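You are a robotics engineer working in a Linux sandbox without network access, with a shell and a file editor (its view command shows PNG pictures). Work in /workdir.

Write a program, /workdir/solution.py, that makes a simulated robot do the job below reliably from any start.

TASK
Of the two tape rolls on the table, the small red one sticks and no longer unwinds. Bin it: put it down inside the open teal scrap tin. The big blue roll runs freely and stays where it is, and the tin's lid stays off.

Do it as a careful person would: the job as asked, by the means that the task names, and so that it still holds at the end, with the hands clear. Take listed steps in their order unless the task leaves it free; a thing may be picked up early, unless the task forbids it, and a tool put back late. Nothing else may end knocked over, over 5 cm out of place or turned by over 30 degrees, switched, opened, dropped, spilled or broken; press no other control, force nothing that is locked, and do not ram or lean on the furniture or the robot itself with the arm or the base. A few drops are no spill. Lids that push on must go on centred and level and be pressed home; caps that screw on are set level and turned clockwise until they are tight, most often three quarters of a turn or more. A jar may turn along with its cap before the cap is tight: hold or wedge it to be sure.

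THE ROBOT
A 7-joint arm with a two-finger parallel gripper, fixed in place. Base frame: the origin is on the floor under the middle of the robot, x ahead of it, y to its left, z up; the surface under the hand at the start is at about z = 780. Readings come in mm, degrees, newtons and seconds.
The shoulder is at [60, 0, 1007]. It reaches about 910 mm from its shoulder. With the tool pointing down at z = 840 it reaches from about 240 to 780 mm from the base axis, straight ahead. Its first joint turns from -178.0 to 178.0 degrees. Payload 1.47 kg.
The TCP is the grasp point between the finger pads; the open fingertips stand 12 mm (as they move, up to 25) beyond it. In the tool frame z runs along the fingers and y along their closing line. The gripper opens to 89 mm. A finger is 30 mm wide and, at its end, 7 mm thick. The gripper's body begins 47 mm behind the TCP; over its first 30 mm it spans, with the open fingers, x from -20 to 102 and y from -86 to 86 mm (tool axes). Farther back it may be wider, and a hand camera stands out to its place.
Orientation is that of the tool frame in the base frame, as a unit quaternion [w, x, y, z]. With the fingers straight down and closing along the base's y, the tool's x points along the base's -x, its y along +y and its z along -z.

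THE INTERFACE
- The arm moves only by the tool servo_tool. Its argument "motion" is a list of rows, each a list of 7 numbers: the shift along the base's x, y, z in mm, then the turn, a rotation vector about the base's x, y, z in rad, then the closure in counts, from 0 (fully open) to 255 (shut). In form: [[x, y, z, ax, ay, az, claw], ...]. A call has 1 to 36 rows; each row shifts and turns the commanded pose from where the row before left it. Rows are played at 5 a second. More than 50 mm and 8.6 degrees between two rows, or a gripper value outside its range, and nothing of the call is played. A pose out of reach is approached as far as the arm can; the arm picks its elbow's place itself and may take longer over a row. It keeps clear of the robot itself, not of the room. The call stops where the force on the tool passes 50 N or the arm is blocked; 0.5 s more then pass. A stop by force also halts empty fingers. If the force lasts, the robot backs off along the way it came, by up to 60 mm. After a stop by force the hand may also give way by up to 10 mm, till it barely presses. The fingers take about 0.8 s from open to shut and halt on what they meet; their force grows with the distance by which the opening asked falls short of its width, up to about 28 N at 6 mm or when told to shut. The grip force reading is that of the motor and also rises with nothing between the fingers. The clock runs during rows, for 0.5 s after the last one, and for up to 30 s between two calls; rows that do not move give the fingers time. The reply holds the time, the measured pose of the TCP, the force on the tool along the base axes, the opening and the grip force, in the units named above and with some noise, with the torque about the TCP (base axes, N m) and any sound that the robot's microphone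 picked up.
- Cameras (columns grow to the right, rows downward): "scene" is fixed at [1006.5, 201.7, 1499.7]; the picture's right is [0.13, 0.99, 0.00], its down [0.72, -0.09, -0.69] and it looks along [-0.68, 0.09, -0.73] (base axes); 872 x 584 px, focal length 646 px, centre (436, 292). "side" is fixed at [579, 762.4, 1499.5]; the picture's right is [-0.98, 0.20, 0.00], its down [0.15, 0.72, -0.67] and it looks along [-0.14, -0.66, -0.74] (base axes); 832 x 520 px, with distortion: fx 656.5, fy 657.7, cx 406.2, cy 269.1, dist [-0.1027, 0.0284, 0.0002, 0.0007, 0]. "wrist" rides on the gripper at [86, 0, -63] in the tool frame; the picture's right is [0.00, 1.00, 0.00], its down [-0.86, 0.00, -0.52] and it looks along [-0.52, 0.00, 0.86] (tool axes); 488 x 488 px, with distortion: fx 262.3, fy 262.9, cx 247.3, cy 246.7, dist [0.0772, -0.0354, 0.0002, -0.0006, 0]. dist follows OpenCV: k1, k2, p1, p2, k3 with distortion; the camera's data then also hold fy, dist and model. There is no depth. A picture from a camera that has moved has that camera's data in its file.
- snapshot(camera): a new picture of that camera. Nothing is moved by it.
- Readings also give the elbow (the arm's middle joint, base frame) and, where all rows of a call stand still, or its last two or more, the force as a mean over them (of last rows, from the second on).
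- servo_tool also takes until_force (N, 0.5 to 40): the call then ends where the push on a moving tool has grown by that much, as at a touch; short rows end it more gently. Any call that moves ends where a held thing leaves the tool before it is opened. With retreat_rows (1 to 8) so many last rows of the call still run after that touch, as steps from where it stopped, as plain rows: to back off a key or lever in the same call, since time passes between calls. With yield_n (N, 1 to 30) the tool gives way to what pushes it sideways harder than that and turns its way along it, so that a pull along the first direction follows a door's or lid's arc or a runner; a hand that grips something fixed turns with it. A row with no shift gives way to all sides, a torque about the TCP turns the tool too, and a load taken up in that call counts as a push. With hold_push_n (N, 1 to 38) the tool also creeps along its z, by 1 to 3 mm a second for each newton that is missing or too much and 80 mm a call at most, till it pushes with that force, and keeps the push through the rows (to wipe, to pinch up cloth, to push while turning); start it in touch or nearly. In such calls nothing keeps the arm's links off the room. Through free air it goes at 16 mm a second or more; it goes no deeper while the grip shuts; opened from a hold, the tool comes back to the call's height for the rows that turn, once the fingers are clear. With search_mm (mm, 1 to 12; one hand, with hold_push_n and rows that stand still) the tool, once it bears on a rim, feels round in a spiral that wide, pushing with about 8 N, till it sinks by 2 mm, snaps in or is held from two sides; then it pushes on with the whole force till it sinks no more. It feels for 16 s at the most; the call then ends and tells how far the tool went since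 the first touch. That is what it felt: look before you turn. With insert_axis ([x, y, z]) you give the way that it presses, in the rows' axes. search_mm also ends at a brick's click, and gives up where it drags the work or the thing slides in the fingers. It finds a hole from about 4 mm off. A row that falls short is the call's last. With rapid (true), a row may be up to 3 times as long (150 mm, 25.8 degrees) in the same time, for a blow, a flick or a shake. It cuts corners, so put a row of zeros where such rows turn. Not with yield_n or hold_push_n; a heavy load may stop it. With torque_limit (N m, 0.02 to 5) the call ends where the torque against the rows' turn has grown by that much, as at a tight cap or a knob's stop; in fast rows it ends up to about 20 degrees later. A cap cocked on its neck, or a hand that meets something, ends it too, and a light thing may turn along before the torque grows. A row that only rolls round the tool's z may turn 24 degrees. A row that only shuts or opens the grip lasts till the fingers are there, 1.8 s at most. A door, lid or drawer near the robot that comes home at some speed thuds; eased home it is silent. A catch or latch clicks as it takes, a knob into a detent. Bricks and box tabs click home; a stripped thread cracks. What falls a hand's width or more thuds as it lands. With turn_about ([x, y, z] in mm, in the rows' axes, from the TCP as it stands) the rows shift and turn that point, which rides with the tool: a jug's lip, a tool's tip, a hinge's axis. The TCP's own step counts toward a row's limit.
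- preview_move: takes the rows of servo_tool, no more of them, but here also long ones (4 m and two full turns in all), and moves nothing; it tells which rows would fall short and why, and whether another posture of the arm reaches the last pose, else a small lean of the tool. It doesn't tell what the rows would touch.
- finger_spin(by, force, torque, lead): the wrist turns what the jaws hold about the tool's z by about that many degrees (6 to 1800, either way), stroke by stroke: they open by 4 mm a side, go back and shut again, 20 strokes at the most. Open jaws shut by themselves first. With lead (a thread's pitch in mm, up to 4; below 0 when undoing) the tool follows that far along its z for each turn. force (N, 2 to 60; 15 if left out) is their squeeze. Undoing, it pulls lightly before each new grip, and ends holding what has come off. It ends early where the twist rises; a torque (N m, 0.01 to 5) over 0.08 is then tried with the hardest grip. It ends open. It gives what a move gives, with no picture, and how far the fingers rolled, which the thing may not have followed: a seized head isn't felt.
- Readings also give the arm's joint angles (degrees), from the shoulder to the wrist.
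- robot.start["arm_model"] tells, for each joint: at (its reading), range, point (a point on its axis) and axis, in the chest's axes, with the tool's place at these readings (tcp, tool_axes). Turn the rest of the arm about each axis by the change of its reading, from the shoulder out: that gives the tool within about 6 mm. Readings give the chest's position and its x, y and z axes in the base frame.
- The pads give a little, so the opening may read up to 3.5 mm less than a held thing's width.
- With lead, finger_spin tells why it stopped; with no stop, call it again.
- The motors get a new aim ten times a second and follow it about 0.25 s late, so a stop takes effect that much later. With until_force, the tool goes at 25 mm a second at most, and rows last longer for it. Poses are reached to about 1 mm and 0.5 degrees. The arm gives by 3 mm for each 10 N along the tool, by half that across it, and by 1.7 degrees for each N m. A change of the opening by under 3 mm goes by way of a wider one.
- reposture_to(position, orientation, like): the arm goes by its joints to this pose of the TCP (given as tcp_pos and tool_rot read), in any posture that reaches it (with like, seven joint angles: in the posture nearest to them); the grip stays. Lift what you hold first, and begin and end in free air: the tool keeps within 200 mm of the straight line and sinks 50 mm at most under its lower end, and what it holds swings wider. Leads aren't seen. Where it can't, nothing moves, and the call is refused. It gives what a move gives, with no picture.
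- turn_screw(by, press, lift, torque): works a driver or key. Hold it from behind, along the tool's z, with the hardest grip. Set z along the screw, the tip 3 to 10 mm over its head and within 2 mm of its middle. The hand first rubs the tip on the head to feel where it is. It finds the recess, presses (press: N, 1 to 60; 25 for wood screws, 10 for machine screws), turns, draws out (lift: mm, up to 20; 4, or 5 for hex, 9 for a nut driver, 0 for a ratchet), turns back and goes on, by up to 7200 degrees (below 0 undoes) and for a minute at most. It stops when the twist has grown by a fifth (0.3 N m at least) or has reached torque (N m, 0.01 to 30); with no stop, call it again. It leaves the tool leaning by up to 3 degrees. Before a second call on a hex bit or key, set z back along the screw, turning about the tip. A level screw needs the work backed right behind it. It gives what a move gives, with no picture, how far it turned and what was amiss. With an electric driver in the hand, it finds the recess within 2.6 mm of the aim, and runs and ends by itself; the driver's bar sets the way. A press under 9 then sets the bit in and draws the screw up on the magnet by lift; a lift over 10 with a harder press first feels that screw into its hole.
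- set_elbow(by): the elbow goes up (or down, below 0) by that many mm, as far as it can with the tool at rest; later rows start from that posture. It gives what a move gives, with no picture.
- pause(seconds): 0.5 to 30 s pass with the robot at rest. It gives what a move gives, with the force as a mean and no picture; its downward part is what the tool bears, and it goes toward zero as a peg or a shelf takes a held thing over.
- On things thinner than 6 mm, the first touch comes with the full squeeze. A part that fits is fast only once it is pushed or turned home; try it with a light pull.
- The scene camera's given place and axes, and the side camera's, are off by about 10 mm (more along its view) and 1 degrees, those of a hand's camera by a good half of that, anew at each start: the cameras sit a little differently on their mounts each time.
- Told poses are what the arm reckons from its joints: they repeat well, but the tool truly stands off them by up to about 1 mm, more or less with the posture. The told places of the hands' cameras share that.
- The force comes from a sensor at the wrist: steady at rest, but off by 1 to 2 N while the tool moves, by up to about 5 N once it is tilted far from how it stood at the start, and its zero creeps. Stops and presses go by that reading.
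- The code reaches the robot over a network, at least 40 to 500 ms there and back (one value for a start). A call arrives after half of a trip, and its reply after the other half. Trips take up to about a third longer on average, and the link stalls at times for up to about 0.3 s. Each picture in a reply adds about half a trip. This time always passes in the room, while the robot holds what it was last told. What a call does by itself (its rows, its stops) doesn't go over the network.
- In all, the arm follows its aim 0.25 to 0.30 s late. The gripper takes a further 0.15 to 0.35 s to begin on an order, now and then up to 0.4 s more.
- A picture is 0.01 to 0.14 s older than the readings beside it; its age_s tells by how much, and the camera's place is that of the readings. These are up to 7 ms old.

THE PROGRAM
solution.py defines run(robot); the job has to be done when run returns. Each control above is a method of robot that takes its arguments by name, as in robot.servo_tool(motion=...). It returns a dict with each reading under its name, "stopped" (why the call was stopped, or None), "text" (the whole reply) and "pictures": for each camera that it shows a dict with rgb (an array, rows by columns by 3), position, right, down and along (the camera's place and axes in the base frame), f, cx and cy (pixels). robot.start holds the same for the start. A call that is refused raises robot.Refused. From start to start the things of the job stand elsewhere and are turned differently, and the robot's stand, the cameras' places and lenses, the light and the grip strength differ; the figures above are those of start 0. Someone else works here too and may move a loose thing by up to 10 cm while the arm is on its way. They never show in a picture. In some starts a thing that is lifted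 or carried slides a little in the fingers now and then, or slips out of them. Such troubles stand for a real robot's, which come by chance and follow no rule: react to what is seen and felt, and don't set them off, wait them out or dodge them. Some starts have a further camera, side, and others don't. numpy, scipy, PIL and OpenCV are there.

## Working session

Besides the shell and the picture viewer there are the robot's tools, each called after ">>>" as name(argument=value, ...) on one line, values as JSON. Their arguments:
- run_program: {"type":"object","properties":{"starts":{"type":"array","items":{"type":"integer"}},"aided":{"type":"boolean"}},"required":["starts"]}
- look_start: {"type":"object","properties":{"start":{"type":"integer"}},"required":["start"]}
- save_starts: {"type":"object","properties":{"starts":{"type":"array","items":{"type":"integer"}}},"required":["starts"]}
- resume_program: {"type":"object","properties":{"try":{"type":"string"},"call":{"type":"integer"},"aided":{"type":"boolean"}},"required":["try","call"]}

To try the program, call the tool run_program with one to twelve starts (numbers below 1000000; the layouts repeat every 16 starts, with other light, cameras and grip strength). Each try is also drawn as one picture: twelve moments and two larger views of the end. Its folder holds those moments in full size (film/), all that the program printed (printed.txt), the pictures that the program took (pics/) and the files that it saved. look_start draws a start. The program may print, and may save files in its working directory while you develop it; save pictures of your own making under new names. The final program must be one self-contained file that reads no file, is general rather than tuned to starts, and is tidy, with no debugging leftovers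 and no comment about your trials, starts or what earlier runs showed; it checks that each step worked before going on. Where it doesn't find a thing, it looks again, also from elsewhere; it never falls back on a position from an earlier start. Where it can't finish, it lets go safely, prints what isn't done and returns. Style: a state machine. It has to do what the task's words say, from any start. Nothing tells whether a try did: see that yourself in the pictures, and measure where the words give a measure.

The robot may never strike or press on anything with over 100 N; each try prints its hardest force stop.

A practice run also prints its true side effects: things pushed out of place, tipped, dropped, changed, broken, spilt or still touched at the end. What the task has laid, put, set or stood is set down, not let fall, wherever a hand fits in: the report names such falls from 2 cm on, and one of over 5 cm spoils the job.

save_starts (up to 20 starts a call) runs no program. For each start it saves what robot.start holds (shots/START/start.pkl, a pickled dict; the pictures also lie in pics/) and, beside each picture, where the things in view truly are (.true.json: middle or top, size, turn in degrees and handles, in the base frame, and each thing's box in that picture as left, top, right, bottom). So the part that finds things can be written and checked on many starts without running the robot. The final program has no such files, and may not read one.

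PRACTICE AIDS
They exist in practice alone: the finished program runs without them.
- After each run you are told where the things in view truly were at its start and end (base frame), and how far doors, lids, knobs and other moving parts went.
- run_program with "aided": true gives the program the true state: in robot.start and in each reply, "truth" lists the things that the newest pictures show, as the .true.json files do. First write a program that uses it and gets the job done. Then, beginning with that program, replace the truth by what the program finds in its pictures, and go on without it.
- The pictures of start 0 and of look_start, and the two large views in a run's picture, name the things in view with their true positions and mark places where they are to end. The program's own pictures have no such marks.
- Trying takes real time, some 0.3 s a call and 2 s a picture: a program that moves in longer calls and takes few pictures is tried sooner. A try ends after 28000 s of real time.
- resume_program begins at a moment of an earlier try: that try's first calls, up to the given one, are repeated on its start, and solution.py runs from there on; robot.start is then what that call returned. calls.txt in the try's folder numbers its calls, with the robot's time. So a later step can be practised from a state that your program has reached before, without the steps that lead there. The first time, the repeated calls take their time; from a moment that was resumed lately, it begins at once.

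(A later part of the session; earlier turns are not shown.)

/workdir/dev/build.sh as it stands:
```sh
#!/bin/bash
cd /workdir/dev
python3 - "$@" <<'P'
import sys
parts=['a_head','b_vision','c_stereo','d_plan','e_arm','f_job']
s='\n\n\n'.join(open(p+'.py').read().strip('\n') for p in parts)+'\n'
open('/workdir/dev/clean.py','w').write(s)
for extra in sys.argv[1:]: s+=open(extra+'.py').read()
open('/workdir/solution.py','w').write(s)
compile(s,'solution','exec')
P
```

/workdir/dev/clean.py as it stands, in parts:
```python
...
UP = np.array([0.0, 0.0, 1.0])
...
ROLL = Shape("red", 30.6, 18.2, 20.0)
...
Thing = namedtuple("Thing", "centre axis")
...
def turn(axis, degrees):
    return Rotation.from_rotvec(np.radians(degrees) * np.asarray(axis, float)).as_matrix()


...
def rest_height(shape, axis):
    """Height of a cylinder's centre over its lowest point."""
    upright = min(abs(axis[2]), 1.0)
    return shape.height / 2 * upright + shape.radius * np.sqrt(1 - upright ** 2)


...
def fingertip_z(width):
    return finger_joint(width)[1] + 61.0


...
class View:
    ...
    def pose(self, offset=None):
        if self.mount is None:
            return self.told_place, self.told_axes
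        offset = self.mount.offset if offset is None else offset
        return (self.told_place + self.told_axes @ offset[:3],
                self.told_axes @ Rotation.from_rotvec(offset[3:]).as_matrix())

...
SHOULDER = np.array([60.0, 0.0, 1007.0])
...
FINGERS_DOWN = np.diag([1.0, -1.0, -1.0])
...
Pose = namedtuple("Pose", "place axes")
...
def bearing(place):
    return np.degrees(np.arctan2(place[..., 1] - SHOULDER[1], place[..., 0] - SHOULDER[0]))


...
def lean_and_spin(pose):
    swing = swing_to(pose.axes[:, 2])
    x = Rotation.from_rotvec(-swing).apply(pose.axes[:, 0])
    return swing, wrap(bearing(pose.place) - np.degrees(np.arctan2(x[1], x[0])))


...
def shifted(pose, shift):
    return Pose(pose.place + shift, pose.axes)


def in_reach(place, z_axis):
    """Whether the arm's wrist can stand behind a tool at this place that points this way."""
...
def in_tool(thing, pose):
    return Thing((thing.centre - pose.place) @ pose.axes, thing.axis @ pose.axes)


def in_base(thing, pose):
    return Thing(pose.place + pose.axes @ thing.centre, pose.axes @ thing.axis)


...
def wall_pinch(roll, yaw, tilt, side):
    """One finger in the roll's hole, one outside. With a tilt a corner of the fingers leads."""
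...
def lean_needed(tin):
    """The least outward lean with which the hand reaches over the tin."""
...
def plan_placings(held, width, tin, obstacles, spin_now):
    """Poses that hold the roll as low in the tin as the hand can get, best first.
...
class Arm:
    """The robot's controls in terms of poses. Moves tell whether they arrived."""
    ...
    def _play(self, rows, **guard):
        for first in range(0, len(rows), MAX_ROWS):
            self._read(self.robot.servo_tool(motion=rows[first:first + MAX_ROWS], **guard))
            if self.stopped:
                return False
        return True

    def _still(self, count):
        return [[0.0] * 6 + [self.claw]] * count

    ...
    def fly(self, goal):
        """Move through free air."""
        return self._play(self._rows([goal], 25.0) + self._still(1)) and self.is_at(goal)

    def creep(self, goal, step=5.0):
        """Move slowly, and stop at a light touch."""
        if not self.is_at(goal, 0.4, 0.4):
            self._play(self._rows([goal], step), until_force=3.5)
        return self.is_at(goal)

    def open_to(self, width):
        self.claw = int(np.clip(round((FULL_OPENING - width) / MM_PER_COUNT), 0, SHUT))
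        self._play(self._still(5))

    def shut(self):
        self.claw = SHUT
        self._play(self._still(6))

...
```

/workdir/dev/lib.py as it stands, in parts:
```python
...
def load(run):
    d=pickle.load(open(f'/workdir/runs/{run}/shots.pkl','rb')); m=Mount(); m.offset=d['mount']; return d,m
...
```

```bash
cd /workdir/dev; cat b_vision.py c_stereo.py
```

```text
# ------------------------------------------------------------------ vision

CAMERA_PLACE = np.array([86.0, 0.0, -63.0])
CAMERA_AXES = np.column_stack([[0, 1, 0], unit(np.array([-0.856, 0, -0.517])),
                               unit(np.array([-0.517, 0, 0.856]))])
ROLL_AXES = [UP] + [heading(degrees) for degrees in range(0, 180, 30)]
WIDE_REACHES = (18, 9, 5, 3)


class Mount:
    """What is known of the hand camera's true seat: a shift and a turn (rad) in its axes."""

    def __init__(self):
        self.offset = np.zeros(6)
        self.weight = np.diag(1 / np.array([4.0, 4.0, 5.0, 0.01, 0.01, 0.01]))

    def adopt(self, other):
        self.offset, self.weight = other.offset, other.weight


class View:
    """An undistorted picture with its camera. Hand pictures get a mount and the parts that block them."""

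    def __init__(self, picture, mount=None, parts=()):
        self.K = np.array([[picture["f"], 0, picture["cx"]],
                           [0, picture.get("fy", picture["f"]), picture["cy"]], [0, 0, 1.0]])
        self.told_place = np.array(picture["position"], float)
        self.told_axes = Rotation.from_matrix(np.column_stack(
            [picture["right"], picture["down"], picture["along"]])).as_matrix()
        self.mount = mount
        raw = np.ascontiguousarray(picture["rgb"]).astype(np.float32)
        self.size = raw.shape[1::-1]
        maps = cv2.initUndistortRectifyMap(self.K, np.array(picture.get("dist", np.zeros(5)), float),
                                           None, self.K, self.size, cv2.CV_32FC1)
        rgb = cv2.remap(raw, *maps, cv2.INTER_CUBIC, borderMode=cv2.BORDER_REPLICATE).clip(0, 255)
        self.open = ((maps[0] > 1) & (maps[0] < self.size[0] - 2)
                     & (maps[1] > 1) & (maps[1] < self.size[1] - 2))
        if mount is not None:
            self.open &= ~self._hand_mask(parts)
        self.grey = rgb.mean(axis=2)
        plain = self.open & (self.grey > 50) & (self.grey < 220) & (np.ptp(rgb, axis=2) < 0.45 * self.grey)
        if plain.any():
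            cast = np.median(rgb[plain] / self.grey[plain, None], axis=0)
            rgb = rgb / cast.astype(np.float32)
        red, green, blue = cv2.split(cv2.GaussianBlur(rgb, (0, 0), 0.8))
        self.tone = {"red": red - green, "teal": green - red}
        self.mask = {
            "red": (red - green > 0.27 * (red + green) + 5) & (green - blue < 0.36 * (red - blue)) & self.open,
            "teal": ((green - red > 0.11 * (red + green) + 3) & (blue - green < 0.35 * (green - red))
                     & (green - blue < 0.9 * (green - red)) & self.open),
        }

    def _hand_mask(self, parts):
        shift, spin = self.mount.offset[:3], Rotation.from_rotvec(self.mount.offset[3:]).as_matrix()
        mask = np.zeros(self.size[::-1], np.uint8)
        for part in parts:
            local = ((part - CAMERA_PLACE) @ CAMERA_AXES - shift) @ spin
            pixels = local @ self.K.T
            pixels = pixels[:, :2] / np.maximum(pixels[:, 2:], 5.0)
            cv2.fillConvexPoly(mask, cv2.convexHull(pixels.round().astype(np.int32)), 1)
        margin = 6 if self.mount.offset.any() else 18
        return cv2.dilate(mask, cv2.getStructuringElement(cv2.MORPH_ELLIPSE, (2 * margin + 1,) * 2)) > 0

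    def pose(self, offset=None):
        if self.mount is None:
            return self.told_place, self.told_axes
        offset = self.mount.offset if offset is None else offset
        return (self.told_place + self.told_axes @ offset[:3],
                self.told_axes @ Rotation.from_rotvec(offset[3:]).as_matrix())

    def project(self, points, offset=None):
        place, axes = self.pose(offset)
        pixels = (points - place) @ axes @ self.K.T
        return pixels[..., :2] / np.maximum(pixels[..., 2:], 1.0)

    def on_level(self, pixels, z):
        """Where the rays through these pixels meet the level z."""
        place, axes = self.pose()
        rays = np.insert(np.asarray(pixels, float), 2, 1.0, axis=-1) @ np.linalg.inv(self.K).T @ axes.T
        return place + rays * ((z - place[2]) / np.minimum(rays[..., 2], -1e-3))[..., None]

    @staticmethod
    def sample(image, pixels):
        return map_coordinates(image.astype(np.float32), [pixels[..., 1], pixels[..., 0]], order=1)


def match_colour(view, shape, thing, slack):
    """Slide the shape's drawn colour over the picture: the best overlap (0 to 1) and its shift."""
    ring = circle(32) @ frame_about(thing.axis).T
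    facing = np.sign((view.pose()[0] - thing.centre) @ thing.axis)
    end = facing * thing.axis * shape.height / 2
    body = view.project(thing.centre + np.vstack([shape.radius * ring + end, shape.radius * ring - end]))
    disc = view.project(thing.centre + shape.disc * ring + end)
    extent = np.ptp(body, axis=0).max()
    middle = body.mean(axis=0)
    if not 12 < extent < 420 or (middle < 0).any() or (middle >= view.size).any():
        return 0.0, np.zeros(2)
    corner = np.floor(body.min(axis=0) - 0.12 * extent).astype(int)
    size = np.ceil(body.max(axis=0) + 0.12 * extent).astype(int) - corner
    drawn = np.zeros(size[::-1], np.uint8)
    for outline, value in ((body, 1), (disc, 0)):
        cv2.fillConvexPoly(drawn, cv2.convexHull(((outline - corner) * 16).astype(np.int32)), value, shift=4)
    near = cv2.dilate(drawn, np.ones((int(0.24 * extent) | 1,) * 2, np.uint8))
    inner = disc.mean(axis=0) + 0.8 * (disc - disc.mean(axis=0))
    cv2.fillConvexPoly(near, cv2.convexHull((inner - corner).round().astype(np.int32)), 4)
    reach = int(slack * extent / (2 * shape.radius)) + 1
    shift = np.float32([[1, 0, reach - corner[0]], [0, 1, reach - corner[1]]])
    coloured, visible = (cv2.warpAffine(image.astype(np.float32), shift, tuple(size + 2 * reach))
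                         for image in (view.mask[shape.colour], view.open))
    both, seen, around = (cv2.matchTemplate(image, template.astype(np.float32), cv2.TM_CCORR)
                          for image, template in ((coloured, drawn), (visible, drawn), (coloured, near)))
    overlap = both / (np.maximum(seen, 0.6 * drawn.sum()) + around - both + 0.02 * (near > 0).sum())
    row, column = np.unravel_index(np.argmax(overlap), overlap.shape)
    return float(overlap[row, column]), np.array([column, row]) - reach


def spot(view, shape, axes):
    """Scored guesses at the shape standing on the bench, one for each patch of its colour."""
    count, _, stats, middles = cv2.connectedComponentsWithStats(view.mask[shape.colour].astype(np.uint8))
    guesses = []
    for area, middle in zip(stats[1:, cv2.CC_STAT_AREA], middles[1:]):
        point = view.on_level(middle, BENCH_Z + shape.height / 2)
        true_area = area * (np.linalg.norm(point - view.pose()[0]) / view.K[0, 0]) ** 2
        if not 250 < true_area < 20 * shape.radius ** 2 or np.hypot(*point[:2]) > 1150:
            continue
        tries = []
        for axis in axes:
            level = BENCH_Z + rest_height(shape, axis)
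            centre = view.on_level(middle, level)
            for slack in (1.2 * shape.radius, 0.3 * shape.radius):
                score, shift = match_colour(view, shape, Thing(centre, axis), slack)
                centre = view.on_level(view.project(centre) + shift, level)
            tries.append((score, Thing(centre, axis)))
        guesses.append(max(tries, key=lambda scored: scored[0]))
    return [guess for guess in guesses if guess[0] > 0.25]


def find(views, shape, axes):
    """Places where the views agree on the shape, best first, as (weight, thing)."""
    guesses = [(score, thing, view) for view in views for score, thing in spot(view, shape, axes)]
    places = []
    for score, thing, _ in sorted(guesses, key=lambda guess: -guess[0]):
        if all(np.linalg.norm(thing.centre - other.centre) > 60 for _, other in places):
            votes = {id(view): s for s, other, view in sorted(guesses, key=lambda guess: guess[0])
                     if np.linalg.norm(thing.centre - other.centre) <= 60}
            places.append((sum(s ** 3 for s in votes.values()), thing))
    return sorted(places, key=lambda place: -place[0])


def leaning_roll(views, near):
    """A guess at a roll that rests on something: where the views' rays meet, with the axis that fits best."""
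    matrix, vector, count = np.zeros((3, 3)), np.zeros(3), 0
    for view in views:
        spots = [thing.centre for _, thing in spot(view, ROLL, ROLL_AXES) if np.linalg.norm(thing.centre - near) < 80]
        if spots:
            place = view.pose()[0]
            ray = unit(spots[0] - place)
            across = np.eye(3) - np.outer(ray, ray)
            matrix, vector, count = matrix + across, vector + across @ place, count + 1
    centre = np.linalg.solve(matrix, vector) if count >= 3 else near
    axes = [UP] + [turn(heading(degrees), slope) @ UP for slope in (20, 40, 60, 80) for degrees in range(0, 360, 30)]
    return max((Thing(centre, axis) for axis in axes),
               key=lambda roll: sum(match_colour(view, ROLL, roll, 6.0)[0] for view in views))


def outline(view, shape, thing):
    """Points of the shape's visible edges in its own frame, with their normals in the picture.

    The normals point away from the colour. The last result marks edges that have colour on one side.
    """
    frame = frame_about(thing.axis)
    eye = (view.pose()[0] - thing.centre) @ frame
    ring = circle(72)
    side_seen = ring @ eye > shape.radius
    points, along, sense, coloured = [], [], [], []
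    for end in (-1, 1):
        lift = UP * end * shape.height / 2
        face_seen = end * eye[2] > shape.height / 2
        edges = [(shape.radius, side_seen != face_seen, 1)]
        if face_seen:
            edges.append((shape.disc, side_seen | (shape.disc < shape.radius), -1))
        for radius, chosen, sign in edges:
            points.append(radius * ring[chosen] + lift)
            along.append(np.cross(UP, ring[chosen]))
            sense.append(np.column_stack([np.tile(lift if sign < 0 else 0 * lift, (chosen.sum(), 1)),
                                          np.full(chosen.sum(), sign)]))
            coloured.append(side_seen[chosen] | (shape.disc < shape.radius))
    points, along, sense, coloured = (np.concatenate(v) for v in (points, along, sense, coloured))
    pixels = view.project(thing.centre + points @ frame.T)
    tangents = unit(view.project(thing.centre + (points + along) @ frame.T) - pixels)
    normals = tangents[:, ::-1] * [1, -1]
    outward = pixels - view.project(thing.centre + sense[:, :3] @ frame.T)
    normals *= (np.sign((normals * outward).sum(axis=1)) * sense[:, 3])[:, None]
    return points, pixels, normals, coloured


def trace_edges(view, shape, thing, reach):
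    """Look across the outline for the true edges: model points, found pixels, normals, share found."""
    points, pixels, normals, coloured = outline(view, shape, thing)
    steps = np.arange(-reach - 1, reach + 1.01, 0.5)
    probes = pixels[:, None] + steps[:, None] * normals[:, None]
    in_sight = view.sample(view.open, probes).min(axis=1) > 0.99
    tone, grey = view.sample(view.tone[shape.colour], probes), view.sample(view.grey, probes)
    colour_beyond = view.sample(view.mask[shape.colour], probes[:, 2:-2] + 3.5 * normals[:, None])
    response = (tone[:, :-4] - tone[:, 4:]) * (1 - colour_beyond)
    response[~coloured] = 0.5 * np.abs(grey[:, :-4] - grey[:, 4:])[~coloured]
    best = np.argmax(response * (1 - 0.4 * (steps[2:-2] / reach) ** 2), axis=1).clip(1, len(steps) - 6)
    before, peak, after = (response[np.arange(len(best)), best + k] for k in (-1, 0, 1))
    curve = np.minimum(before - 2 * peak + after, -1e-3)
    distance = steps[2:-2][best] + 0.5 * np.clip((before - after) / (2 * curve), -1, 1)
    found = in_sight & (peak > (9 if shape is ROLL else 4))
    return points[found], (pixels + distance[:, None] * normals)[found], normals[found], in_sight.sum()


def fit(views, shape, guess, level_sd, tilt_sd, calibrate=False, reaches=(9, 5, 3)):
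    """Fit the shape to the edges in the views.

    level_sd and tilt_sd say how far its height and axis may leave the guess. With calibrate the hand
    camera's seat is fitted too. Returns the thing, for each view the share of the outline that fits,
    and the mount as this fit has it.
    """
    mount = views[0].mount
    basis = frame_about(guess.axis)
    prior = mount.offset.copy() if calibrate else np.zeros(0)
    values = np.concatenate([guess.centre, [0.0, 0.0], prior])

    def swing(v):
        return Rotation.from_rotvec(basis[:, :2] @ v[3:5]).as_matrix()

    def misses(v, view, edges):
        points, pixels, normals = edges
        model = view.project(v[:3] + points @ swing(v).T, v[5:] if calibrate else None)
        return ((model - pixels) * normals).sum(axis=1)

    def residuals(v):
        parts = [np.arcsinh(2 * misses(v, view, edges)) / 4 for view, edges in zip(views, traced)]
        parts += [(v[:3] - guess.centre) / [100.0, 100.0, level_sd], v[3:5] / np.radians(tilt_sd)]
        if calibrate:
            parts.append(mount.weight @ (v[5:] - prior))
        return np.concatenate(parts)

    for reach in reaches:
        thing = Thing(values[:3], swing(values) @ guess.axis)
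        traced, in_sight = [], []
        if calibrate:
            mount.offset = values[5:]
        for view in views:
            points, pixels, normals, count = trace_edges(view, shape, thing, reach)
            traced.append((points @ frame_about(thing.axis).T @ swing(values), pixels, normals))
            in_sight.append(count)
        result = least_squares(residuals, values, x_scale="jac", max_nfev=15)
        values = result.x
    tolerances = [max(1.3, view.K[0, 0] / np.linalg.norm(values[:3] - view.told_place)) for view in views]
    shares = np.array([(np.abs(misses(values, view, edges)) < tolerance).sum() / max(count, 45)
                       for view, edges, count, tolerance in zip(views, traced, in_sight, tolerances)])
    learnt = Mount()
    if calibrate:
        mount.offset, learnt.offset = prior, values[5:]
        spread = np.linalg.inv(result.jac.T @ result.jac)[5:, 5:]
        learnt.weight = np.linalg.cholesky(np.linalg.inv(spread)).T
    return Thing(values[:3], swing(values) @ guess.axis), shares, learnt



def red_area_inside(view, tin):
    """How many square mm of red the view shows through the tin's mouth; the shade in there dulls it."""
    mouth = np.zeros(view.open.shape, np.uint8)
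    rim = tin.centre + TIN.height / 2 * UP + TIN_BORE * circle(36)
    cv2.fillConvexPoly(mouth, view.project(rim).round().astype(np.int32), 1)
    distance = np.linalg.norm(tin.centre - (TIN.height / 2 - ROLL.height) * UP - view.pose()[0])
    red = (view.tone["red"] > 0.27 * view.grey + 4) & view.open & (mouth > 0)
    return red.sum() * (distance / view.K[0, 0]) ** 2


def texture(view):
    """Fine detail of a view, and its local power."""
    bright = np.sqrt(view.grey + 6)
    detail = (cv2.GaussianBlur(bright, (0, 0), 0.7) - cv2.GaussianBlur(bright, (0, 0), 3.0)) * view.open
    return detail, cv2.blur(detail * detail, (7, 7))


def edge_points(view, others):
    """Points in space for the edges of one view, at the level where the other views agree with it."""
    def from_level(v, z):
        place, axes = v.pose()
        return v.K @ axes.T @ np.column_stack([np.eye(3)[:, :2], z * UP - place])

    detail, power = texture(view)
    edges = cv2.Canny(cv2.GaussianBlur(15 * np.sqrt(view.grey + 6), (0, 0), 1.0).astype(np.uint8),
                      12, 24, L2gradient=True) > 0
    red = cv2.morphologyEx(view.mask["red"].astype(np.uint8), cv2.MORPH_CLOSE, np.ones((41, 41), np.uint8))
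    usable = cv2.erode((view.open & (red == 0)).astype(np.uint8), np.ones((9, 9), np.uint8)) > 0
    rows, columns = np.nonzero(edges & usable & (power > 0.008))
    if not len(rows):
        return np.zeros((0, 3))
    levels = np.arange(BENCH_Z - 12, BENCH_Z + 215, 3.0)
    details = [texture(other)[0] for other in others]
    scores = np.empty((len(levels), len(rows)), np.float32)
    for index, z in enumerate(levels):
        agreement = []
        for other, image in zip(others, details):
            warped = cv2.warpPerspective(image, from_level(other, z) @ np.linalg.inv(from_level(view, z)),
                                         view.size, flags=cv2.INTER_LINEAR | cv2.WARP_INVERSE_MAP)
            shared, own = (cv2.blur(warped * factor, (7, 7))[rows, columns] for factor in (detail, warped))
            agreement.append(shared / np.sqrt((power[rows, columns] + 0.002) * (own + 0.002)))
        scores[index] = np.sort(agreement, axis=0)[-2:].mean(axis=0)
    best = scores.argmax(axis=0)
    rival = np.where(np.abs(np.arange(len(levels))[:, None] - best) > 5, scores, -1).max(axis=0)
    sure = (scores.max(axis=0) > 0.65) & (scores.max(axis=0) - rival > 0.05)
    return view.on_level(np.column_stack([columns, rows])[sure], levels[best[sure]])


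def blank_votes(points, views):
    """For each point, how many views show a plain surface where it would be."""
    votes = np.zeros(len(points))
    for view in views:
        pixels = view.project(points)
        votes += (view.sample(view.open, pixels) > 0.99) & (view.sample(texture(view)[1], pixels) < 0.003)
    return votes


def map_obstacles(views, witnesses):
    """Points on whatever stands above the bench, the red roll left out.

    Little can hide a high point, so the witnesses, which may be older views, weed out false ones there.
    """
    clouds = []
    for view in views:
        others = sorted((v for v in views if v is not view),
                        key=lambda v: np.linalg.norm(v.told_place - view.told_place))
        points = edge_points(view, others[:4])
        clouds.append(points[points[:, 2] > BENCH_Z + 5])
    points = np.vstack(clouds)
    support = sum(cKDTree(cloud).query(points)[0] < 3.5 for cloud in clouds)
    high = points[:, 2] > BENCH_Z + TIN_RIM + 10
    real = (support - blank_votes(points, views) >= 2) & ~(high & (blank_votes(points, witnesses) >= 2))
    points, first = np.unique(np.round(points[real] / 3) * 3, axis=0, return_index=True)
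    if not len(points):
        return points
    pairs = cKDTree(points).query_pairs(6.5, output_type="ndarray")
    links = coo_matrix((np.ones(len(pairs)), tuple(pairs.T)), shape=(len(points),) * 2)
    group = connected_components(links, directed=False)[1]
    strength = np.bincount(group, weights=support[real][first] - 1.7)
    return points[strength[group] >= np.where(high[real][first], 25, 8)]
```

```bash
cd /workdir/dev; cat y_rel.py z_debug.py show.sh lib.py; cat ../runs/012_start2/log.txt | head -80
```

```text
def pinch2(roll, yaw, tilt, side, depth):
    flat = turn(UP, yaw) @ FINGERS_DOWN
    axes = flat @ turn([0, 1, 0], tilt)
    sin, cos = np.sin(np.radians(abs(tilt))), np.cos(np.radians(tilt))
    ahead = min(30 * cos, depth * cos / max(sin, 0.01))
    extent = ahead + depth * sin / cos
    lead = 1 if tilt >= 0 else -1
    corner = roll + UP * (9.1 - depth) + lead * flat[:, 0] * (extent / 2 - ahead) + side * flat[:, 1] * 20
    return Pose(corner + lead * 15 * axes[:, 0] - fingertip_z(32) * axes[:, 2], axes), extent
def run(robot):
    np.set_printoptions(precision=1, suppress=True)
    class R:
        start = robot.start
        def servo_tool(s, **k):
            s.q = robot.servo_tool(**k); return s.q
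    r = R(); r.q = robot.start; a = Arm(r); rng = np.random.default_rng(1); log = open('log.txt', 'w')
    def T(snap=False):
        q = robot.snapshot(camera='wrist') if snap else r.q
        t = [t for t in q['truth'] if t['name'].startswith('insul')][0]
        return np.array(t['centre'], float), t['tilt']
    first = True
    for tilt, depth, n in CONFIGS:
        for k in range(n):
            c, _ = T(not first); c[2] = 789.1; first = False
            pose, ext = pinch2(c + [*rng.uniform(-.7, .7, 2), 0], bearing(c) + rng.uniform(-30, 30), tilt, 1 if k % 2 else -1, depth)
            a.open_to(32)
            if a.pose.place[2] > 900: a.fly(shifted(pose, 120 * UP))
            a.fly(shifted(pose, 26 * UP)); ok = a.creep(pose, 2.5); st = bool(a.stopped); a.shut(); w0 = a.width
            a.creep(shifted(a.pose, 16 * UP)); c1, t1 = T(True); w = a.width
            a.open_to(w + 7); c2, t2 = T(True); live = T()[0][2]
            out = 'tilt %d depth %.1f ext %.1f %s w %.1f %.1f shift %s tilt %d | open7 z %.0f' % (tilt, depth, ext, 'touch' if st else '-', w0, w, c1 - c - 16 * UP, t1, c2[2])
            if c2[2] > 793:
                a.open_to(max(32, w + 11)); c3, _ = T(True); out += ' open32 z %.0f' % c3[2]
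                if c3[2] > 793:
                    a._play(a._still(20)); out += ' wait z %.0f' % T(True)[0][2]
                    a.open_to(w + 4); a.creep(shifted(a.pose, -20 * UP), 2.5); a.open_to(34)
            a.creep(shifted(a.pose, 20 * UP)); out += ' end z %.0f' % T(True)[0][2]
            print(out, file=log, flush=True)
CONFIGS = [(0, 11, 6), (0, 14, 2), (20, 9.3, 3), (27, 11.7, 3), (35, 13.3, 3), (43, 13.7, 2), (9, 11.6, 2), (18, 10.7, 2)]


# ---- development only
import pickle as _pk, time as _time, traceback as _tb
np.set_printoptions(precision=1, suppress=True, linewidth=220)
_L = []; _H = []
def _log(*a):
    _L.append(' '.join(str(x) for x in a))
class _Spy:
    def __init__(s, r):
        s.r = r; s.start = r.start; s.Refused = r.Refused; s.n = 0; s.truth = {}; s.shots = []; s.last = r.start
    def __getattr__(s, name):
        f = getattr(s.r, name)
        def g(**k):
            q = f(**k); s.n += 1
            for t in q.get('truth', []) or []: s.truth[t['name']] = t
            if name == 'snapshot':
                tr = [(t['name'][:5], t['centre'], t['tilt']) for t in q.get('truth', []) if t['name'] in ('insulating tape', 'scrap tin')]
                _log('  #%d snap' % s.n, k['camera'], tr)
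                if k['camera'] == 'wrist':
                    s.shots.append((s.n, s.state, q['pictures']['wrist'], {a: s.last[a] for a in ('tcp_pos', 'tool_rot', 'grip_width')}, q.get('truth')))
            elif name == 'preview_move':
                _log('  #%d preview' % s.n, q['text'][:200])
            else:
                s.last = q
                _log('  #%d %s' % (s.n, name[:5]), len(k.get('motion', [])), 'G' if 'until_force' in k else '-', 't', q['time'], q['tcp_pos'], 'F', q['contact_force'], 'w', q['grip_width'], q['grasp_force'],
                     'j', np.round(q['joint angles']).astype(int), q['stopped'] or '', [l for l in q['text'].split('\n') if 'sound' in l or 'hear' in l] or '')
            return q
        return g
_fit = fit
def fit(views, shape, guess, *a, **k):
    r = _fit(views, shape, guess, *a, **k)
    if len(views) == 1 and shape is ROLL: _H.append(round(r[1][0] * 100)); return r
    _log('   fit', shape.colour, r[0].centre, 'd', r[0].centre - guess.centre, 'ax', np.round(r[0].axis * 100).astype(int), 'sh', np.round(r[1] * 100).astype(int), (r[2].offset * [1, 1, 1, 57, 57, 57]) if k.get('calibrate') else '')
    return r
_mc = match_colour
def match_colour(v, sh, t, slack):
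    r = _mc(v, sh, t, slack)
    if slack == 12.0: _log('   hang', r)
    return r
_area = red_area_inside
def red_area_inside(v, t):
    a = _area(v, t); _log('   red area', round(a)); return a
class _Job(Job):
    def step(s, state):
        s.robot.state = state.name; t0 = _time.process_time()
        _log(state.name); s.trace.append(state.name[:4].lower())
        nxt = Job.step(s, state)
        if state is State.FIND and s.guess: _log('   guess', s.guess.centre)
        if state is State.APPROACH and s.choice: _log('   choice', s.choice[0].__name__, s.choice[1])
        if state is State.CARRY and s.placing:
            b = in_base(s.held, s.placing); sw, sp = lean_and_spin(s.placing)
            m = 'lean %.0f spin %.0f' % (np.degrees(np.linalg.norm(sw)), sp), 'roll', b.centre - s.tin.centre + [0, 0, 26.5], 'slope %.0f low %.1f' % (np.degrees(np.arccos(abs(b.axis[2]))), b.centre[2] - rest_height(ROLL, b.axis) - 784)
            _log('   placing', *m); s.note = (s.choice[1], *m)
        if s.held is not None and state in (State.PINCH, State.LIFT, State.AIM): _log('   held', s.held.centre, np.round(s.held.axis * 100), 'base', in_base(s.held, s.arm.pose).centre, _H[:12]); _H.clear()
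        _log('   cpu %.1f' % (_time.process_time() - t0))
        return nxt
def run(robot):
    spy = _Spy(robot); job = _Job(spy); job.trace = []; job.note = ()
    if 'SETUP' in globals(): SETUP(job)
    try:
        job.run()
    except Exception:
        _log(_tb.format_exc()); print(_tb.format_exc()[-600:])
    print(' '.join(job.trace), *job.note)
    open('log.txt', 'w').write('\n'.join(_L) + '\n')
    _pk.dump(dict(shots=spy.shots, clouds={k.colour: v for k, v in job.clouds.items()}, mount=job.arm.mount.offset), open('shots.pkl', 'wb'))
#!/bin/bash
# show.sh run sed-range
sed -n "${2:-/^APPROACH/,\$p}" /workdir/runs/$1/log.txt | grep -v cpu | awk '/^[A-Z]/{st=$1} st!="SURVEY" && st!="FIND" || /fit/ || /stopped/' | sed 's/ j \[[^]]*\]//; s/the force on the tool changed by as much as was asked.*/TOUCH/; s/snap wrist//' | cut -c1-200
import pickle,sys,glob,json,time
exec(open('/workdir/dev/clean.py').read())
np.set_printoptions(precision=1,suppress=True,linewidth=220)
def load(run):
    d=pickle.load(open(f'/workdir/runs/{run}/shots.pkl','rb')); m=Mount(); m.offset=d['mount']; return d,m
def pose_of(r):
    w,x,y,z=r['tool_rot']; return Pose(np.array(r['tcp_pos']),Rotation.from_quat([x,y,z,w]).as_matrix())
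def overlay(pic,view,things,k=2,reach=5):
    K=view.K
    maps=cv2.initUndistortRectifyMap(K,np.array(pic.get('dist',np.zeros(5)),float),None,K,view.size,cv2.CV_32FC1)
    im=cv2.remap(np.ascontiguousarray(pic['rgb']),*maps,cv2.INTER_CUBIC)[:,:,::-1].copy()
    im=cv2.resize(im,None,fx=k,fy=k,interpolation=cv2.INTER_CUBIC)
    cs,_=cv2.findContours(cv2.resize(view.open.astype(np.uint8),None,fx=k,fy=k,interpolation=0),cv2.RETR_LIST,cv2.CHAIN_APPROX_NONE)
    cv2.drawContours(im,cs,-1,(255,128,0),1)
    for sh,t in things:
        for p in outline(view,sh,t)[1]: cv2.circle(im,tuple(int(v) for v in ((p+.5)*k-.5).round()),1,(0,255,255),-1)
        for p in trace_edges(view,sh,t,reach)[1]: cv2.circle(im,tuple(int(v) for v in ((p+.5)*k-.5).round()),1,(0,255,0),-1)
    return im
def tr(truth,name):
    for t in truth or []:
        if t['name'].startswith(name): return np.array(t['centre'])
tilt 0 depth 11.0 ext 30.0 - w 20.8 20.8 shift [-1.   1.  -0.1] tilt 0 | open7 z 789 end z 789
tilt 0 depth 11.0 ext 30.0 - w 20.8 20.8 shift [ 0.   0.  -0.1] tilt 0 | open7 z 789 end z 789
tilt 0 depth 11.0 ext 30.0 - w 20.8 20.8 shift [0.  0.  0.9] tilt 0 | open7 z 789 end z 789
tilt 0 depth 11.0 ext 30.0 - w 21.3 21.3 shift [-1.   2.   0.9] tilt 0 | open7 z 789 end z 789
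tilt 0 depth 11.0 ext 30.0 - w 20.8 20.8 shift [ 0.   2.  -0.1] tilt 0 | open7 z 789 end z 789
tilt 0 depth 11.0 ext 30.0 - w 20.8 20.8 shift [ 0.   0.  -0.1] tilt 0 | open7 z 789 end z 789
tilt 0 depth 14.0 ext 30.0 - w 20.8 20.8 shift [0.  0.  0.9] tilt 0 | open7 z 789 end z 789
tilt 0 depth 14.0 ext 30.0 - w 20.8 20.8 shift [0.  0.  0.9] tilt 0 | open7 z 789 end z 789
tilt 20 depth 9.3 ext 28.9 - w 16.9 16.4 shift [-1.  -3.  -3.1] tilt 3 | open7 z 789 end z 789
tilt 20 depth 9.3 ext 28.9 - w 22.1 22.1 shift [-1.   2.   0.9] tilt 0 | open7 z 789 end z 789
tilt 20 depth 9.3 ext 28.9 - w 15.6 15.6 shift [-3.  -4.  -2.1] tilt 2 | open7 z 789 end z 789
tilt 27 depth 11.7 ext 28.9 - w 19.5 16.1 shift [-1.  -4.  -2.1] tilt 6 | open7 z 789 end z 789
tilt 27 depth 11.7 ext 28.9 - w 16.4 16.4 shift [-4.   2.  -2.1] tilt 1 | open7 z 789 end z 789
tilt 27 depth 11.7 ext 28.9 - w 19.5 16.1 shift [-2.  -4.  -3.1] tilt 7 | open7 z 789 end z 789
tilt 35 depth 13.3 ext 28.3 - w 17.9 16.9 shift [ 0.  -3.  -1.1] tilt 6 | open7 z 789 end z 789
tilt 35 depth 13.3 ext 28.3 - w 18.7 0.0 shift [ -3.    1.  -16.1] tilt 0 | open7 z 789 end z 789
tilt 35 depth 13.3 ext 28.3 - w 20.0 16.1 shift [-2.  -3.  -2.1] tilt 7 | open7 z 789 end z 789
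tilt 43 depth 13.7 ext 27.5 - w 20.0 20.0 shift [0.  0.  0.9] tilt 0 | open7 z 789 end z 789
tilt 43 depth 13.7 ext 27.5 - w 19.2 19.2 shift [-1.   1.  -0.1] tilt 0 | open7 z 789 end z 789
tilt 9 depth 11.6 ext 31.5 - w 21.6 21.6 shift [ 0.   1.  -0.1] tilt 0 | open7 z 789 end z 789
tilt 9 depth 11.6 ext 31.5 - w 21.6 21.6 shift [-1.  -1.  -0.1] tilt 0 | open7 z 789 end z 789
tilt 18 depth 10.7 ext 32.0 - w 22.4 22.4 shift [0.  1.  0.9] tilt 0 | open7 z 806 open32 z 806 wait z 806 end z 810
tilt 18 depth 10.7 ext 32.0 - w 22.4 22.4 shift [ 28.  -27.    0.9] tilt 0 | open7 z 806 open32 z 807 wait z 807 end z 810
```

```bash
cd /workdir/dev; cat t_plan.py; ls ../shots | head -30; cat ../shots/8/pics/*wrist*.true.json | head -60; ls ../runs
```

```text
import sys,pickle,json,glob,time
exec(open('dev/t_st.py').read().split("if __name__")[0]+open('dev/d_plan.py').read())
np.set_printoptions(precision=1,suppress=True,linewidth=200)
# model against the touches
for w,oy,ox,th,meas in((0,0,0,0,825.5),(21,0,0,0,827.8),(27,0,0,0,829.3),(40,0,0,0,834.6),(50,0,0,0,838.3),(21,5,0,0,831),(21,10,0,0,835.3),(21,0,15,0,831.4),(21,0,0,20,30.4),(21,0,-12,20,27.7),(21,0,0,35,26.6),(21,0,-12,35,22)):
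    sk=edge_samples(hand_parts(w)[:10],0.5); R=turn([0,1,0],-th)@FINGERS_DOWN
    for s in np.arange(-30,60,.25):
        P=np.array([ox,oy,860])+s*R[:,2]+sk@R.T; r=np.hypot(P[:,0],P[:,1])
        if ((r>44)&(r<48)&(P[:,2]<860)).any(): break
    print(w,oy,ox,th,'meas',meas,'model',s if th else 860-s)
for f in sorted(glob.glob('runs/007*/survey.pkl')):
    d=pickle.load(open(f,'rb')); m=Mount()
    tr={t['name']:np.array(t['centre']) for k in d for t in k[2]}
    vs=[View(p,m,88.7) for _,p,_ in d]
    roll,sh_,l=fit(vs[5:],ROLL,Thing(tr['insulating tape'],UP),2.0,10,True); m.offset,m.weight=l.offset,l.weight
    roll=Thing(roll.centre,UP); tin=Thing(tr['scrap tin'],UP)
    P=np.vstack([map_obstacles(vs[:5],vs),map_obstacles(vs[5:],vs)])
    P=P[(np.linalg.norm(P[:,:2]-tin.centre[:2],axis=1)>58)|(P[:,2]>870)]
    print(f,'high pts near roll',P[(P[:,2]>935)&(np.linalg.norm(P[:,:2]-roll.centre[:2],axis=1)<150)].shape)
    Q=np.vstack([P,cylinder_points(TIN,tin,72,(-.5,0,.5,1))])
    t0=time.time(); G=plan_grasps(roll,tin,Q); print('  need',lean_needed(tin),'%.1fs'%(time.time()-t0))
    for mk,c in G[:3]:
        g=mk(roll,*c); print('  ',c,'spin %.0f'%lean_and_spin(g.pose)[1],g.pose.place-roll.centre,'gap',round(Hand(32).gap(g.pose,Q),1))
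    mk,c=G[0]; g=mk(roll,*c); held=in_tool(roll,g.pose)
    t0=time.time(); L=plan_placings(held,20,tin,P,lean_and_spin(g.pose)[1]); print('  place %.1fs'%(time.time()-t0))
    for p,e in L[:3]:
        b=in_base(held,p); sw,sp=lean_and_spin(p); print('  lean %.0f spin %.0f'%(np.degrees(np.linalg.norm(sw)),sp),'roll',b.centre-[*tin.centre[:2],793.5],'slope %.0f low %.1f gap %.1f'%(np.degrees(np.arccos(abs(b.axis[2]))),b.centre[2]-rest_height(ROLL,b.axis)-784,Hand(27,held).gap(p,P)))
    t0=time.time(); r=plan_route(Hand(21,held),shifted(g.pose,g.retreat),L[0][1],Q); print('  route',round(r[0],1),r[1].place-g.pose.place,r[2].place-L[0][1].place,'%.1fs'%(time.time()-t0))
0
1
10
11
12
13
14
15
2
3
4
5
6
7
8
9
{"time_s": 0.0, "things": [{"name": "insulating tape", "centre": [294.0, 692.0, 789.0], "size": [62.0, 62.0, 19.0], "yaw": -5.0, "tilt": 0, "foot_top_z": [780.0, 799.0], "box": [370, 229, 416, 267]}, {"name": "scrap tin", "centre": [342.0, 817.0, 820.0], "size": [96.0, 96.0, 80.0], "yaw": 56.0, "tilt": 0, "foot_top_z": [780.0, 860.0], "box": [427, 245, 496, 323]}]}002_start0
003_start0
004_start16
004_start5
005_start0
006_start5
007_start13
007_start7
007_start8
007_start9
008_start2
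008_start6
009_start2
009_start6
010_start0
010_start1
010_start13
010_start3
010_start7
010_start8
011_start11
011_start12
011_start14
011_start15
011_start7
011_start9
012_start2
```

```bash
cd /workdir/dev; cat > t_tab2.py <<'E'
exec(open('/workdir/dev/lib.py').read())
for s in range(16):
    T={}
    for f in glob.glob(f'/workdir/shots/{s}/pics/*.true.json'):
        for t in json.load(open(f))['things']: T[t['name']]=t
    roll=Thing(np.array(T['insulating tape']['centre'],float),UP); tin=Thing(np.array(T['scrap tin']['centre'],float)-[0,0,.9],UP)
    print(s,'roll %.0f tin %.0f need %d'%(np.hypot(*(roll.centre-SHOULDER)[:2]),np.hypot(*(tin.centre-SHOULDER)[:2]),lean_needed(tin)),end=' | ')
    none=np.zeros((0,3))
    for tilt in (0,6,27,43):
        g=wall_pinch(roll,bearing(roll.centre),tilt,1)
        ok=[in_reach(wall_pinch(roll,y,tilt,sd).pose.place+wall_pinch(roll,y,tilt,sd).retreat,wall_pinch(roll,y,tilt,sd).pose.axes[:,2]) for y in range(0,360,15) for sd in(-1,1)]
        held=in_tool(roll,g.pose)
        L=plan_placings(held,20.8,tin,none,0)
        if L:
            b=in_base(held,L[0][0]); sw,sp=lean_and_spin(L[0][0])
            print('t%d ok%2d: lean %2.0f c %4.1f low %4.1f sl %2.0f'%(tilt,sum(ok),np.degrees(np.linalg.norm(sw)),b.centre[2]-793.1,b.centre[2]-rest_height(ROLL,b.axis)-784,np.degrees(np.arccos(min(1,abs(b.axis[2]))))),end=' | ')
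        else: print('t%d none'%tilt,end=' | ')
    print(flush=True)
E
python3 t_tab2.py
```

```text
0 roll 647 tin 602 need 0 | t0 ok48: lean 10 c 18.8 low 13.6 sl 10 | t6 ok48: lean 10 c 17.6 low 10.5 sl 14 | t27 ok30: lean 10 c 14.7 low  4.3 sl 21 | t43 ok27: lean 19 c 21.4 low  7.9 sl 29 | 
1 roll 744 tin 810 need 26 | t0 ok 0: lean 27 c 31.8 low 18.9 sl 27 | t6 ok 7: lean 27 c 29.7 low 19.1 sl 22 | t27 ok19: lean 27 c 25.2 low 19.6 sl 11 | t43 ok20: lean 27 c 26.9 low 16.6 sl 21 | 
2 roll 699 tin 540 need 0 | t0 ok34: lean 10 c 18.7 low 13.6 sl 10 | t6 ok29: lean 10 c 17.7 low 10.1 sl 15 | t27 ok24: lean 10 c 14.1 low  3.8 sl 21 | t43 ok24: lean 19 c 21.7 low  8.7 sl 27 | 
3 roll 649 tin 402 need 0 | t0 ok48: lean 10 c 18.8 low 13.6 sl 10 | t6 ok48: lean 10 c 17.7 low 10.1 sl 15 | t27 ok32: lean 10 c 14.1 low  3.8 sl 21 | t43 ok28: lean 19 c 21.0 low  7.8 sl 28 | 
4 roll 682 tin 702 need 2 | t0 ok48: lean 10 c 18.8 low 13.6 sl 10 | t6 ok39: lean 10 c 17.7 low 10.1 sl 15 | t27 ok27: lean 10 c 14.1 low  3.8 sl 21 | t43 ok24: lean 19 c 21.6 low  8.4 sl 28 | 
5 roll 690 tin 536 need 0 | t0 ok48: lean 10 c 18.7 low 13.6 sl 10 | t6 ok33: lean 10 c 17.7 low 10.1 sl 15 | t27 ok26: lean 10 c 14.1 low  3.8 sl 21 | t43 ok24: lean 19 c 21.6 low  8.6 sl 27 | 
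6 roll 719 tin 633 need 0 | t0 ok16: lean 10 c 18.8 low 13.6 sl 10 | t6 ok20: lean 10 c 17.7 low 10.1 sl 15 | t27 ok22: lean 10 c 14.1 low  3.8 sl 21 | t43 ok22: lean 19 c 21.0 low  7.8 sl 28 | 
7 roll 762 tin 585 need 0 | t0 ok 0: lean 10 c 18.8 low 13.6 sl 10 | t6 ok 0: lean 10 c 17.6 low 10.5 sl 14 | t27 ok16: lean 10 c 14.7 low  4.3 sl 21 | t43 ok19: lean 19 c 21.4 low  7.9 sl 29 | 
8 roll 730 tin 864 need 44 | t0 ok 6: lean 43 c 44.8 low 26.4 sl 43 | t6 ok15: lean 43 c 44.0 low 25.5 sl 43 | t27 ok21: lean 43 c 39.9 low 29.6 sl 21 | t43 ok21: lean 47 c 37.9 low 30.1 sl 15 | 
9 roll 823 tin 693 need 0 | t0 ok 0: lean 10 c 18.8 low 13.6 sl 10 | t6 ok 0: lean 10 c 17.6 low 10.5 sl 14 | t27 ok 5: lean 10 c 14.1 low  3.8 sl 21 | t43 ok12: lean 19 c 21.0 low  7.8 sl 28 | 
10 roll 645 tin 709 need 4 | t0 ok48: lean 10 c 18.8 low 13.6 sl 10 | t6 ok48: lean 10 c 17.7 low 10.1 sl 15 | t27 ok32: lean 10 c 14.7 low  4.3 sl 21 | t43 ok28: lean 19 c 21.4 low  7.9 sl 29 | 
11 roll 543 tin 764 need 16 | t0 ok48: lean 15 c 22.8 low 15.2 sl 15 | t6 ok48: lean 15 c 21.7 low 16.4 sl 10 | t27 ok48: lean 19 c 17.7 low 11.5 sl 12 | t43 ok40: lean 19 c 21.0 low  7.8 sl 28 | 
12 roll 633 tin 634 need 0 | t0 ok48: lean 10 c 18.7 low 13.6 sl 10 | t6 ok48: lean 10 c 17.7 low 10.1 sl 15 | t27 ok34: lean 10 c 14.1 low  3.8 sl 21 | t43 ok30: lean 19 c 21.0 low  7.8 sl 28 | 
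13 roll 656 tin 611 need 0 | t0 ok48: lean 10 c 18.8 low 13.6 sl 10 | t6 ok48: lean 10 c 17.6 low 10.5 sl 14 | t27 ok30: lean 10 c 14.7 low  4.3 sl 21 | t43 ok27: lean 19 c 21.4 low  7.9 sl 29 | 
14 roll 641 tin 800 need 24 | t0 ok48: lean 23 c 28.7 low 17.5 sl 23 | t6 ok48: lean 23 c 28.8 low 20.0 sl 18 | t27 ok32: lean 27 c 24.2 low 18.0 sl 12 | t43 ok29: lean 27 c 24.4 low 15.0 sl 19 | 
15 roll 762 tin 711 need 4 | t0 ok 0: lean 10 c 18.7 low 13.6 sl 10 | t6 ok 0: lean 10 c 17.6 low 10.5 sl 14 | t27 ok16: lean 10 c 14.1 low  3.8 sl 21 | t43 ok18: lean 19 c 21.0 low  7.8 sl 28 | 
```

```bash
cd /workdir/dev; cat > y_cor.py <<'E'


def pinch2(roll, yaw, tilt, side, depth):
    flat = turn(UP, yaw) @ FINGERS_DOWN
    axes = flat @ turn([0, 1, 0], tilt)
    sin, cos = np.sin(np.radians(abs(tilt))), np.cos(np.radians(tilt))
    ahead = min(30 * cos, depth * cos / max(sin, 0.01))
    extent = ahead + depth * sin / cos
    lead = 1 if tilt >= 0 else -1
    corner = roll + UP * (9.1 - depth) + lead * flat[:, 0] * (extent / 2 - ahead) + side * flat[:, 1] * 20
    return Pose(corner + lead * 15 * axes[:, 0] - fingertip_z(32) * axes[:, 2], axes), extent
def run(robot):
    np.set_printoptions(precision=1, suppress=True)
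    class R:
        start = robot.start
        def servo_tool(s, **k):
            s.q = robot.servo_tool(**k); return s.q
    r = R(); r.q = robot.start; a = Arm(r); rng = np.random.default_rng(2); log = open('log.txt', 'w')
    def T(snap=False):
        q = robot.snapshot(camera='wrist') if snap else r.q
        t = [t for t in q['truth'] if t['name'].startswith('insul')][0]
        return np.array(t['centre'], float), t['tilt']
    first = True; home = None
    for tilt, depth, n in CONFIGS:
        for k in range(n):
            c, tl = T(not first); first = False
            if tl > 5 or c[2] > 793:
                print('abort', c, tl, file=log); return
            c[2] = 789.1
            home = c.copy() if home is None else home
            pose, ext = pinch2(c + [*rng.uniform(-.7, .7, 2), 0], bearing(c) + rng.uniform(-30, 30), tilt, 1 if k % 2 else -1, depth + rng.uniform(-.5, .5))
            a.open_to(32)
            if a.pose.place[2] > 900: a.fly(shifted(pose, 120 * UP))
            a.fly(shifted(pose, 26 * UP)); ok = a.creep(pose, 2.5); st = bool(a.stopped); a.shut(); w0 = a.width
            up = shifted(a.pose, 16 * UP); a.creep(up); c1, t1 = T(True); w = a.width
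            ws = []
            for j in range(2):
                a._play([[0, 0, 8, 0, 0, 0, 255], [0, 0, -8, 0, 0, 0, 255], [6, 6, 0, 0, 0, 0, 255], [-6, -6, 0, 0, 0, 0, 255]] * 4 + a._still(20)); ws.append(a.width)
            robot.pause(seconds=20); a._play(a._still(1)); ws.append(a.width)
            c2, t2 = T(True)
            out = 'tilt %d depth %.1f ext %.1f %s w %.1f %.1f %s shift %s t%d then %s t%d' % (tilt, depth, ext, 'touch' if st else '-', w0, w, ws, c1 - c - 16 * UP, t1, c2 - c - 16 * UP, t2)
            if a.width > 8: a.fly(shifted(a.pose, (home - c2) * [1, 1, 0]))
            a.open_to(a.width + 7 if a.width > 8 else 32); c2, t2 = T(True)
            if c2[2] > 793:
                out += ' HANG'
                a.open_to(34); a.creep(shifted(a.pose, -20 * UP), 2.5); a.creep(shifted(a.pose, 20 * UP)); 
            a.creep(shifted(a.pose, 15 * UP))
            print(out, file=log, flush=True)
CONFIGS = [(43, 13.7, 4), (43, 11, 4), (43, 8.5, 4), (35, 11, 4), (35, 8.5, 4), (27, 9.5, 4), (27, 7.5, 3), (50, 12, 3), (0, 11, 2), (6, 11, 4), (12, 8, 4)]
E
./build.sh y_cor
```

```text
(no output)
```

>>> run_program(starts=[2], aided=true)

```text
start 2: the program ran to its end; ended at 2147 s after 632 calls; force stops 0; side effects: none; picture: runs/013_start2/film.png
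truly, at the start (base frame, mm): insulating tape middle [683.0, 316.0, 789.0], turned 42.0 degrees; scrap tin middle [480.0, 339.0, 820.0], turned -38.0 degrees
truly, at the end (base frame, mm): insulating tape middle [681.0, 316.0, 789.0], turned 37.0 degrees; scrap tin middle [480.0, 339.0, 820.0], turned -38.0 degrees; masking tape middle [771.0, 121.0, 792.0], turned -45.0 degrees; pusher back button middle [947.0, 269.0, 832.0], slid to -0.0 (shut 0.0, open 5.0); stack press button middle [986.0, 230.0, 832.0], slid to -0.0 (shut 0.0, open 5.0); cell call button middle [1025.0, 191.0, 832.0], slid to -0.0 (shut 0.0, open 5.0); lid middle [431.0, 531.0, 802.0], turned -45.0 degrees; clamp switch middle [1073.0, 143.0, 838.0], turned to -45.0 degrees (shut -45.0, open 45.0)
truly, parts that move: pusher back button slides from 0 (shut) to 5 (open) mm: -0 at the start, -0 to -0 on the way, -0 at the end; stack press button slides from 0 (shut) to 5 (open) mm: -0 at the start, -0 to -0 on the way, -0 at the end; cell call button slides from 0 (shut) to 5 (open) mm: -0 at the start, -0 to -0 on the way, -0 at the end; clamp switch turns from -45 (shut) to 45 (open) degrees: -45 at the start, -45 to -45 on the way, -45 at the end; middle cupboard right door turns from 0 (shut) to 110 (open) degrees: 0 at the start, 0 to 0 on the way, 0 at the end
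```

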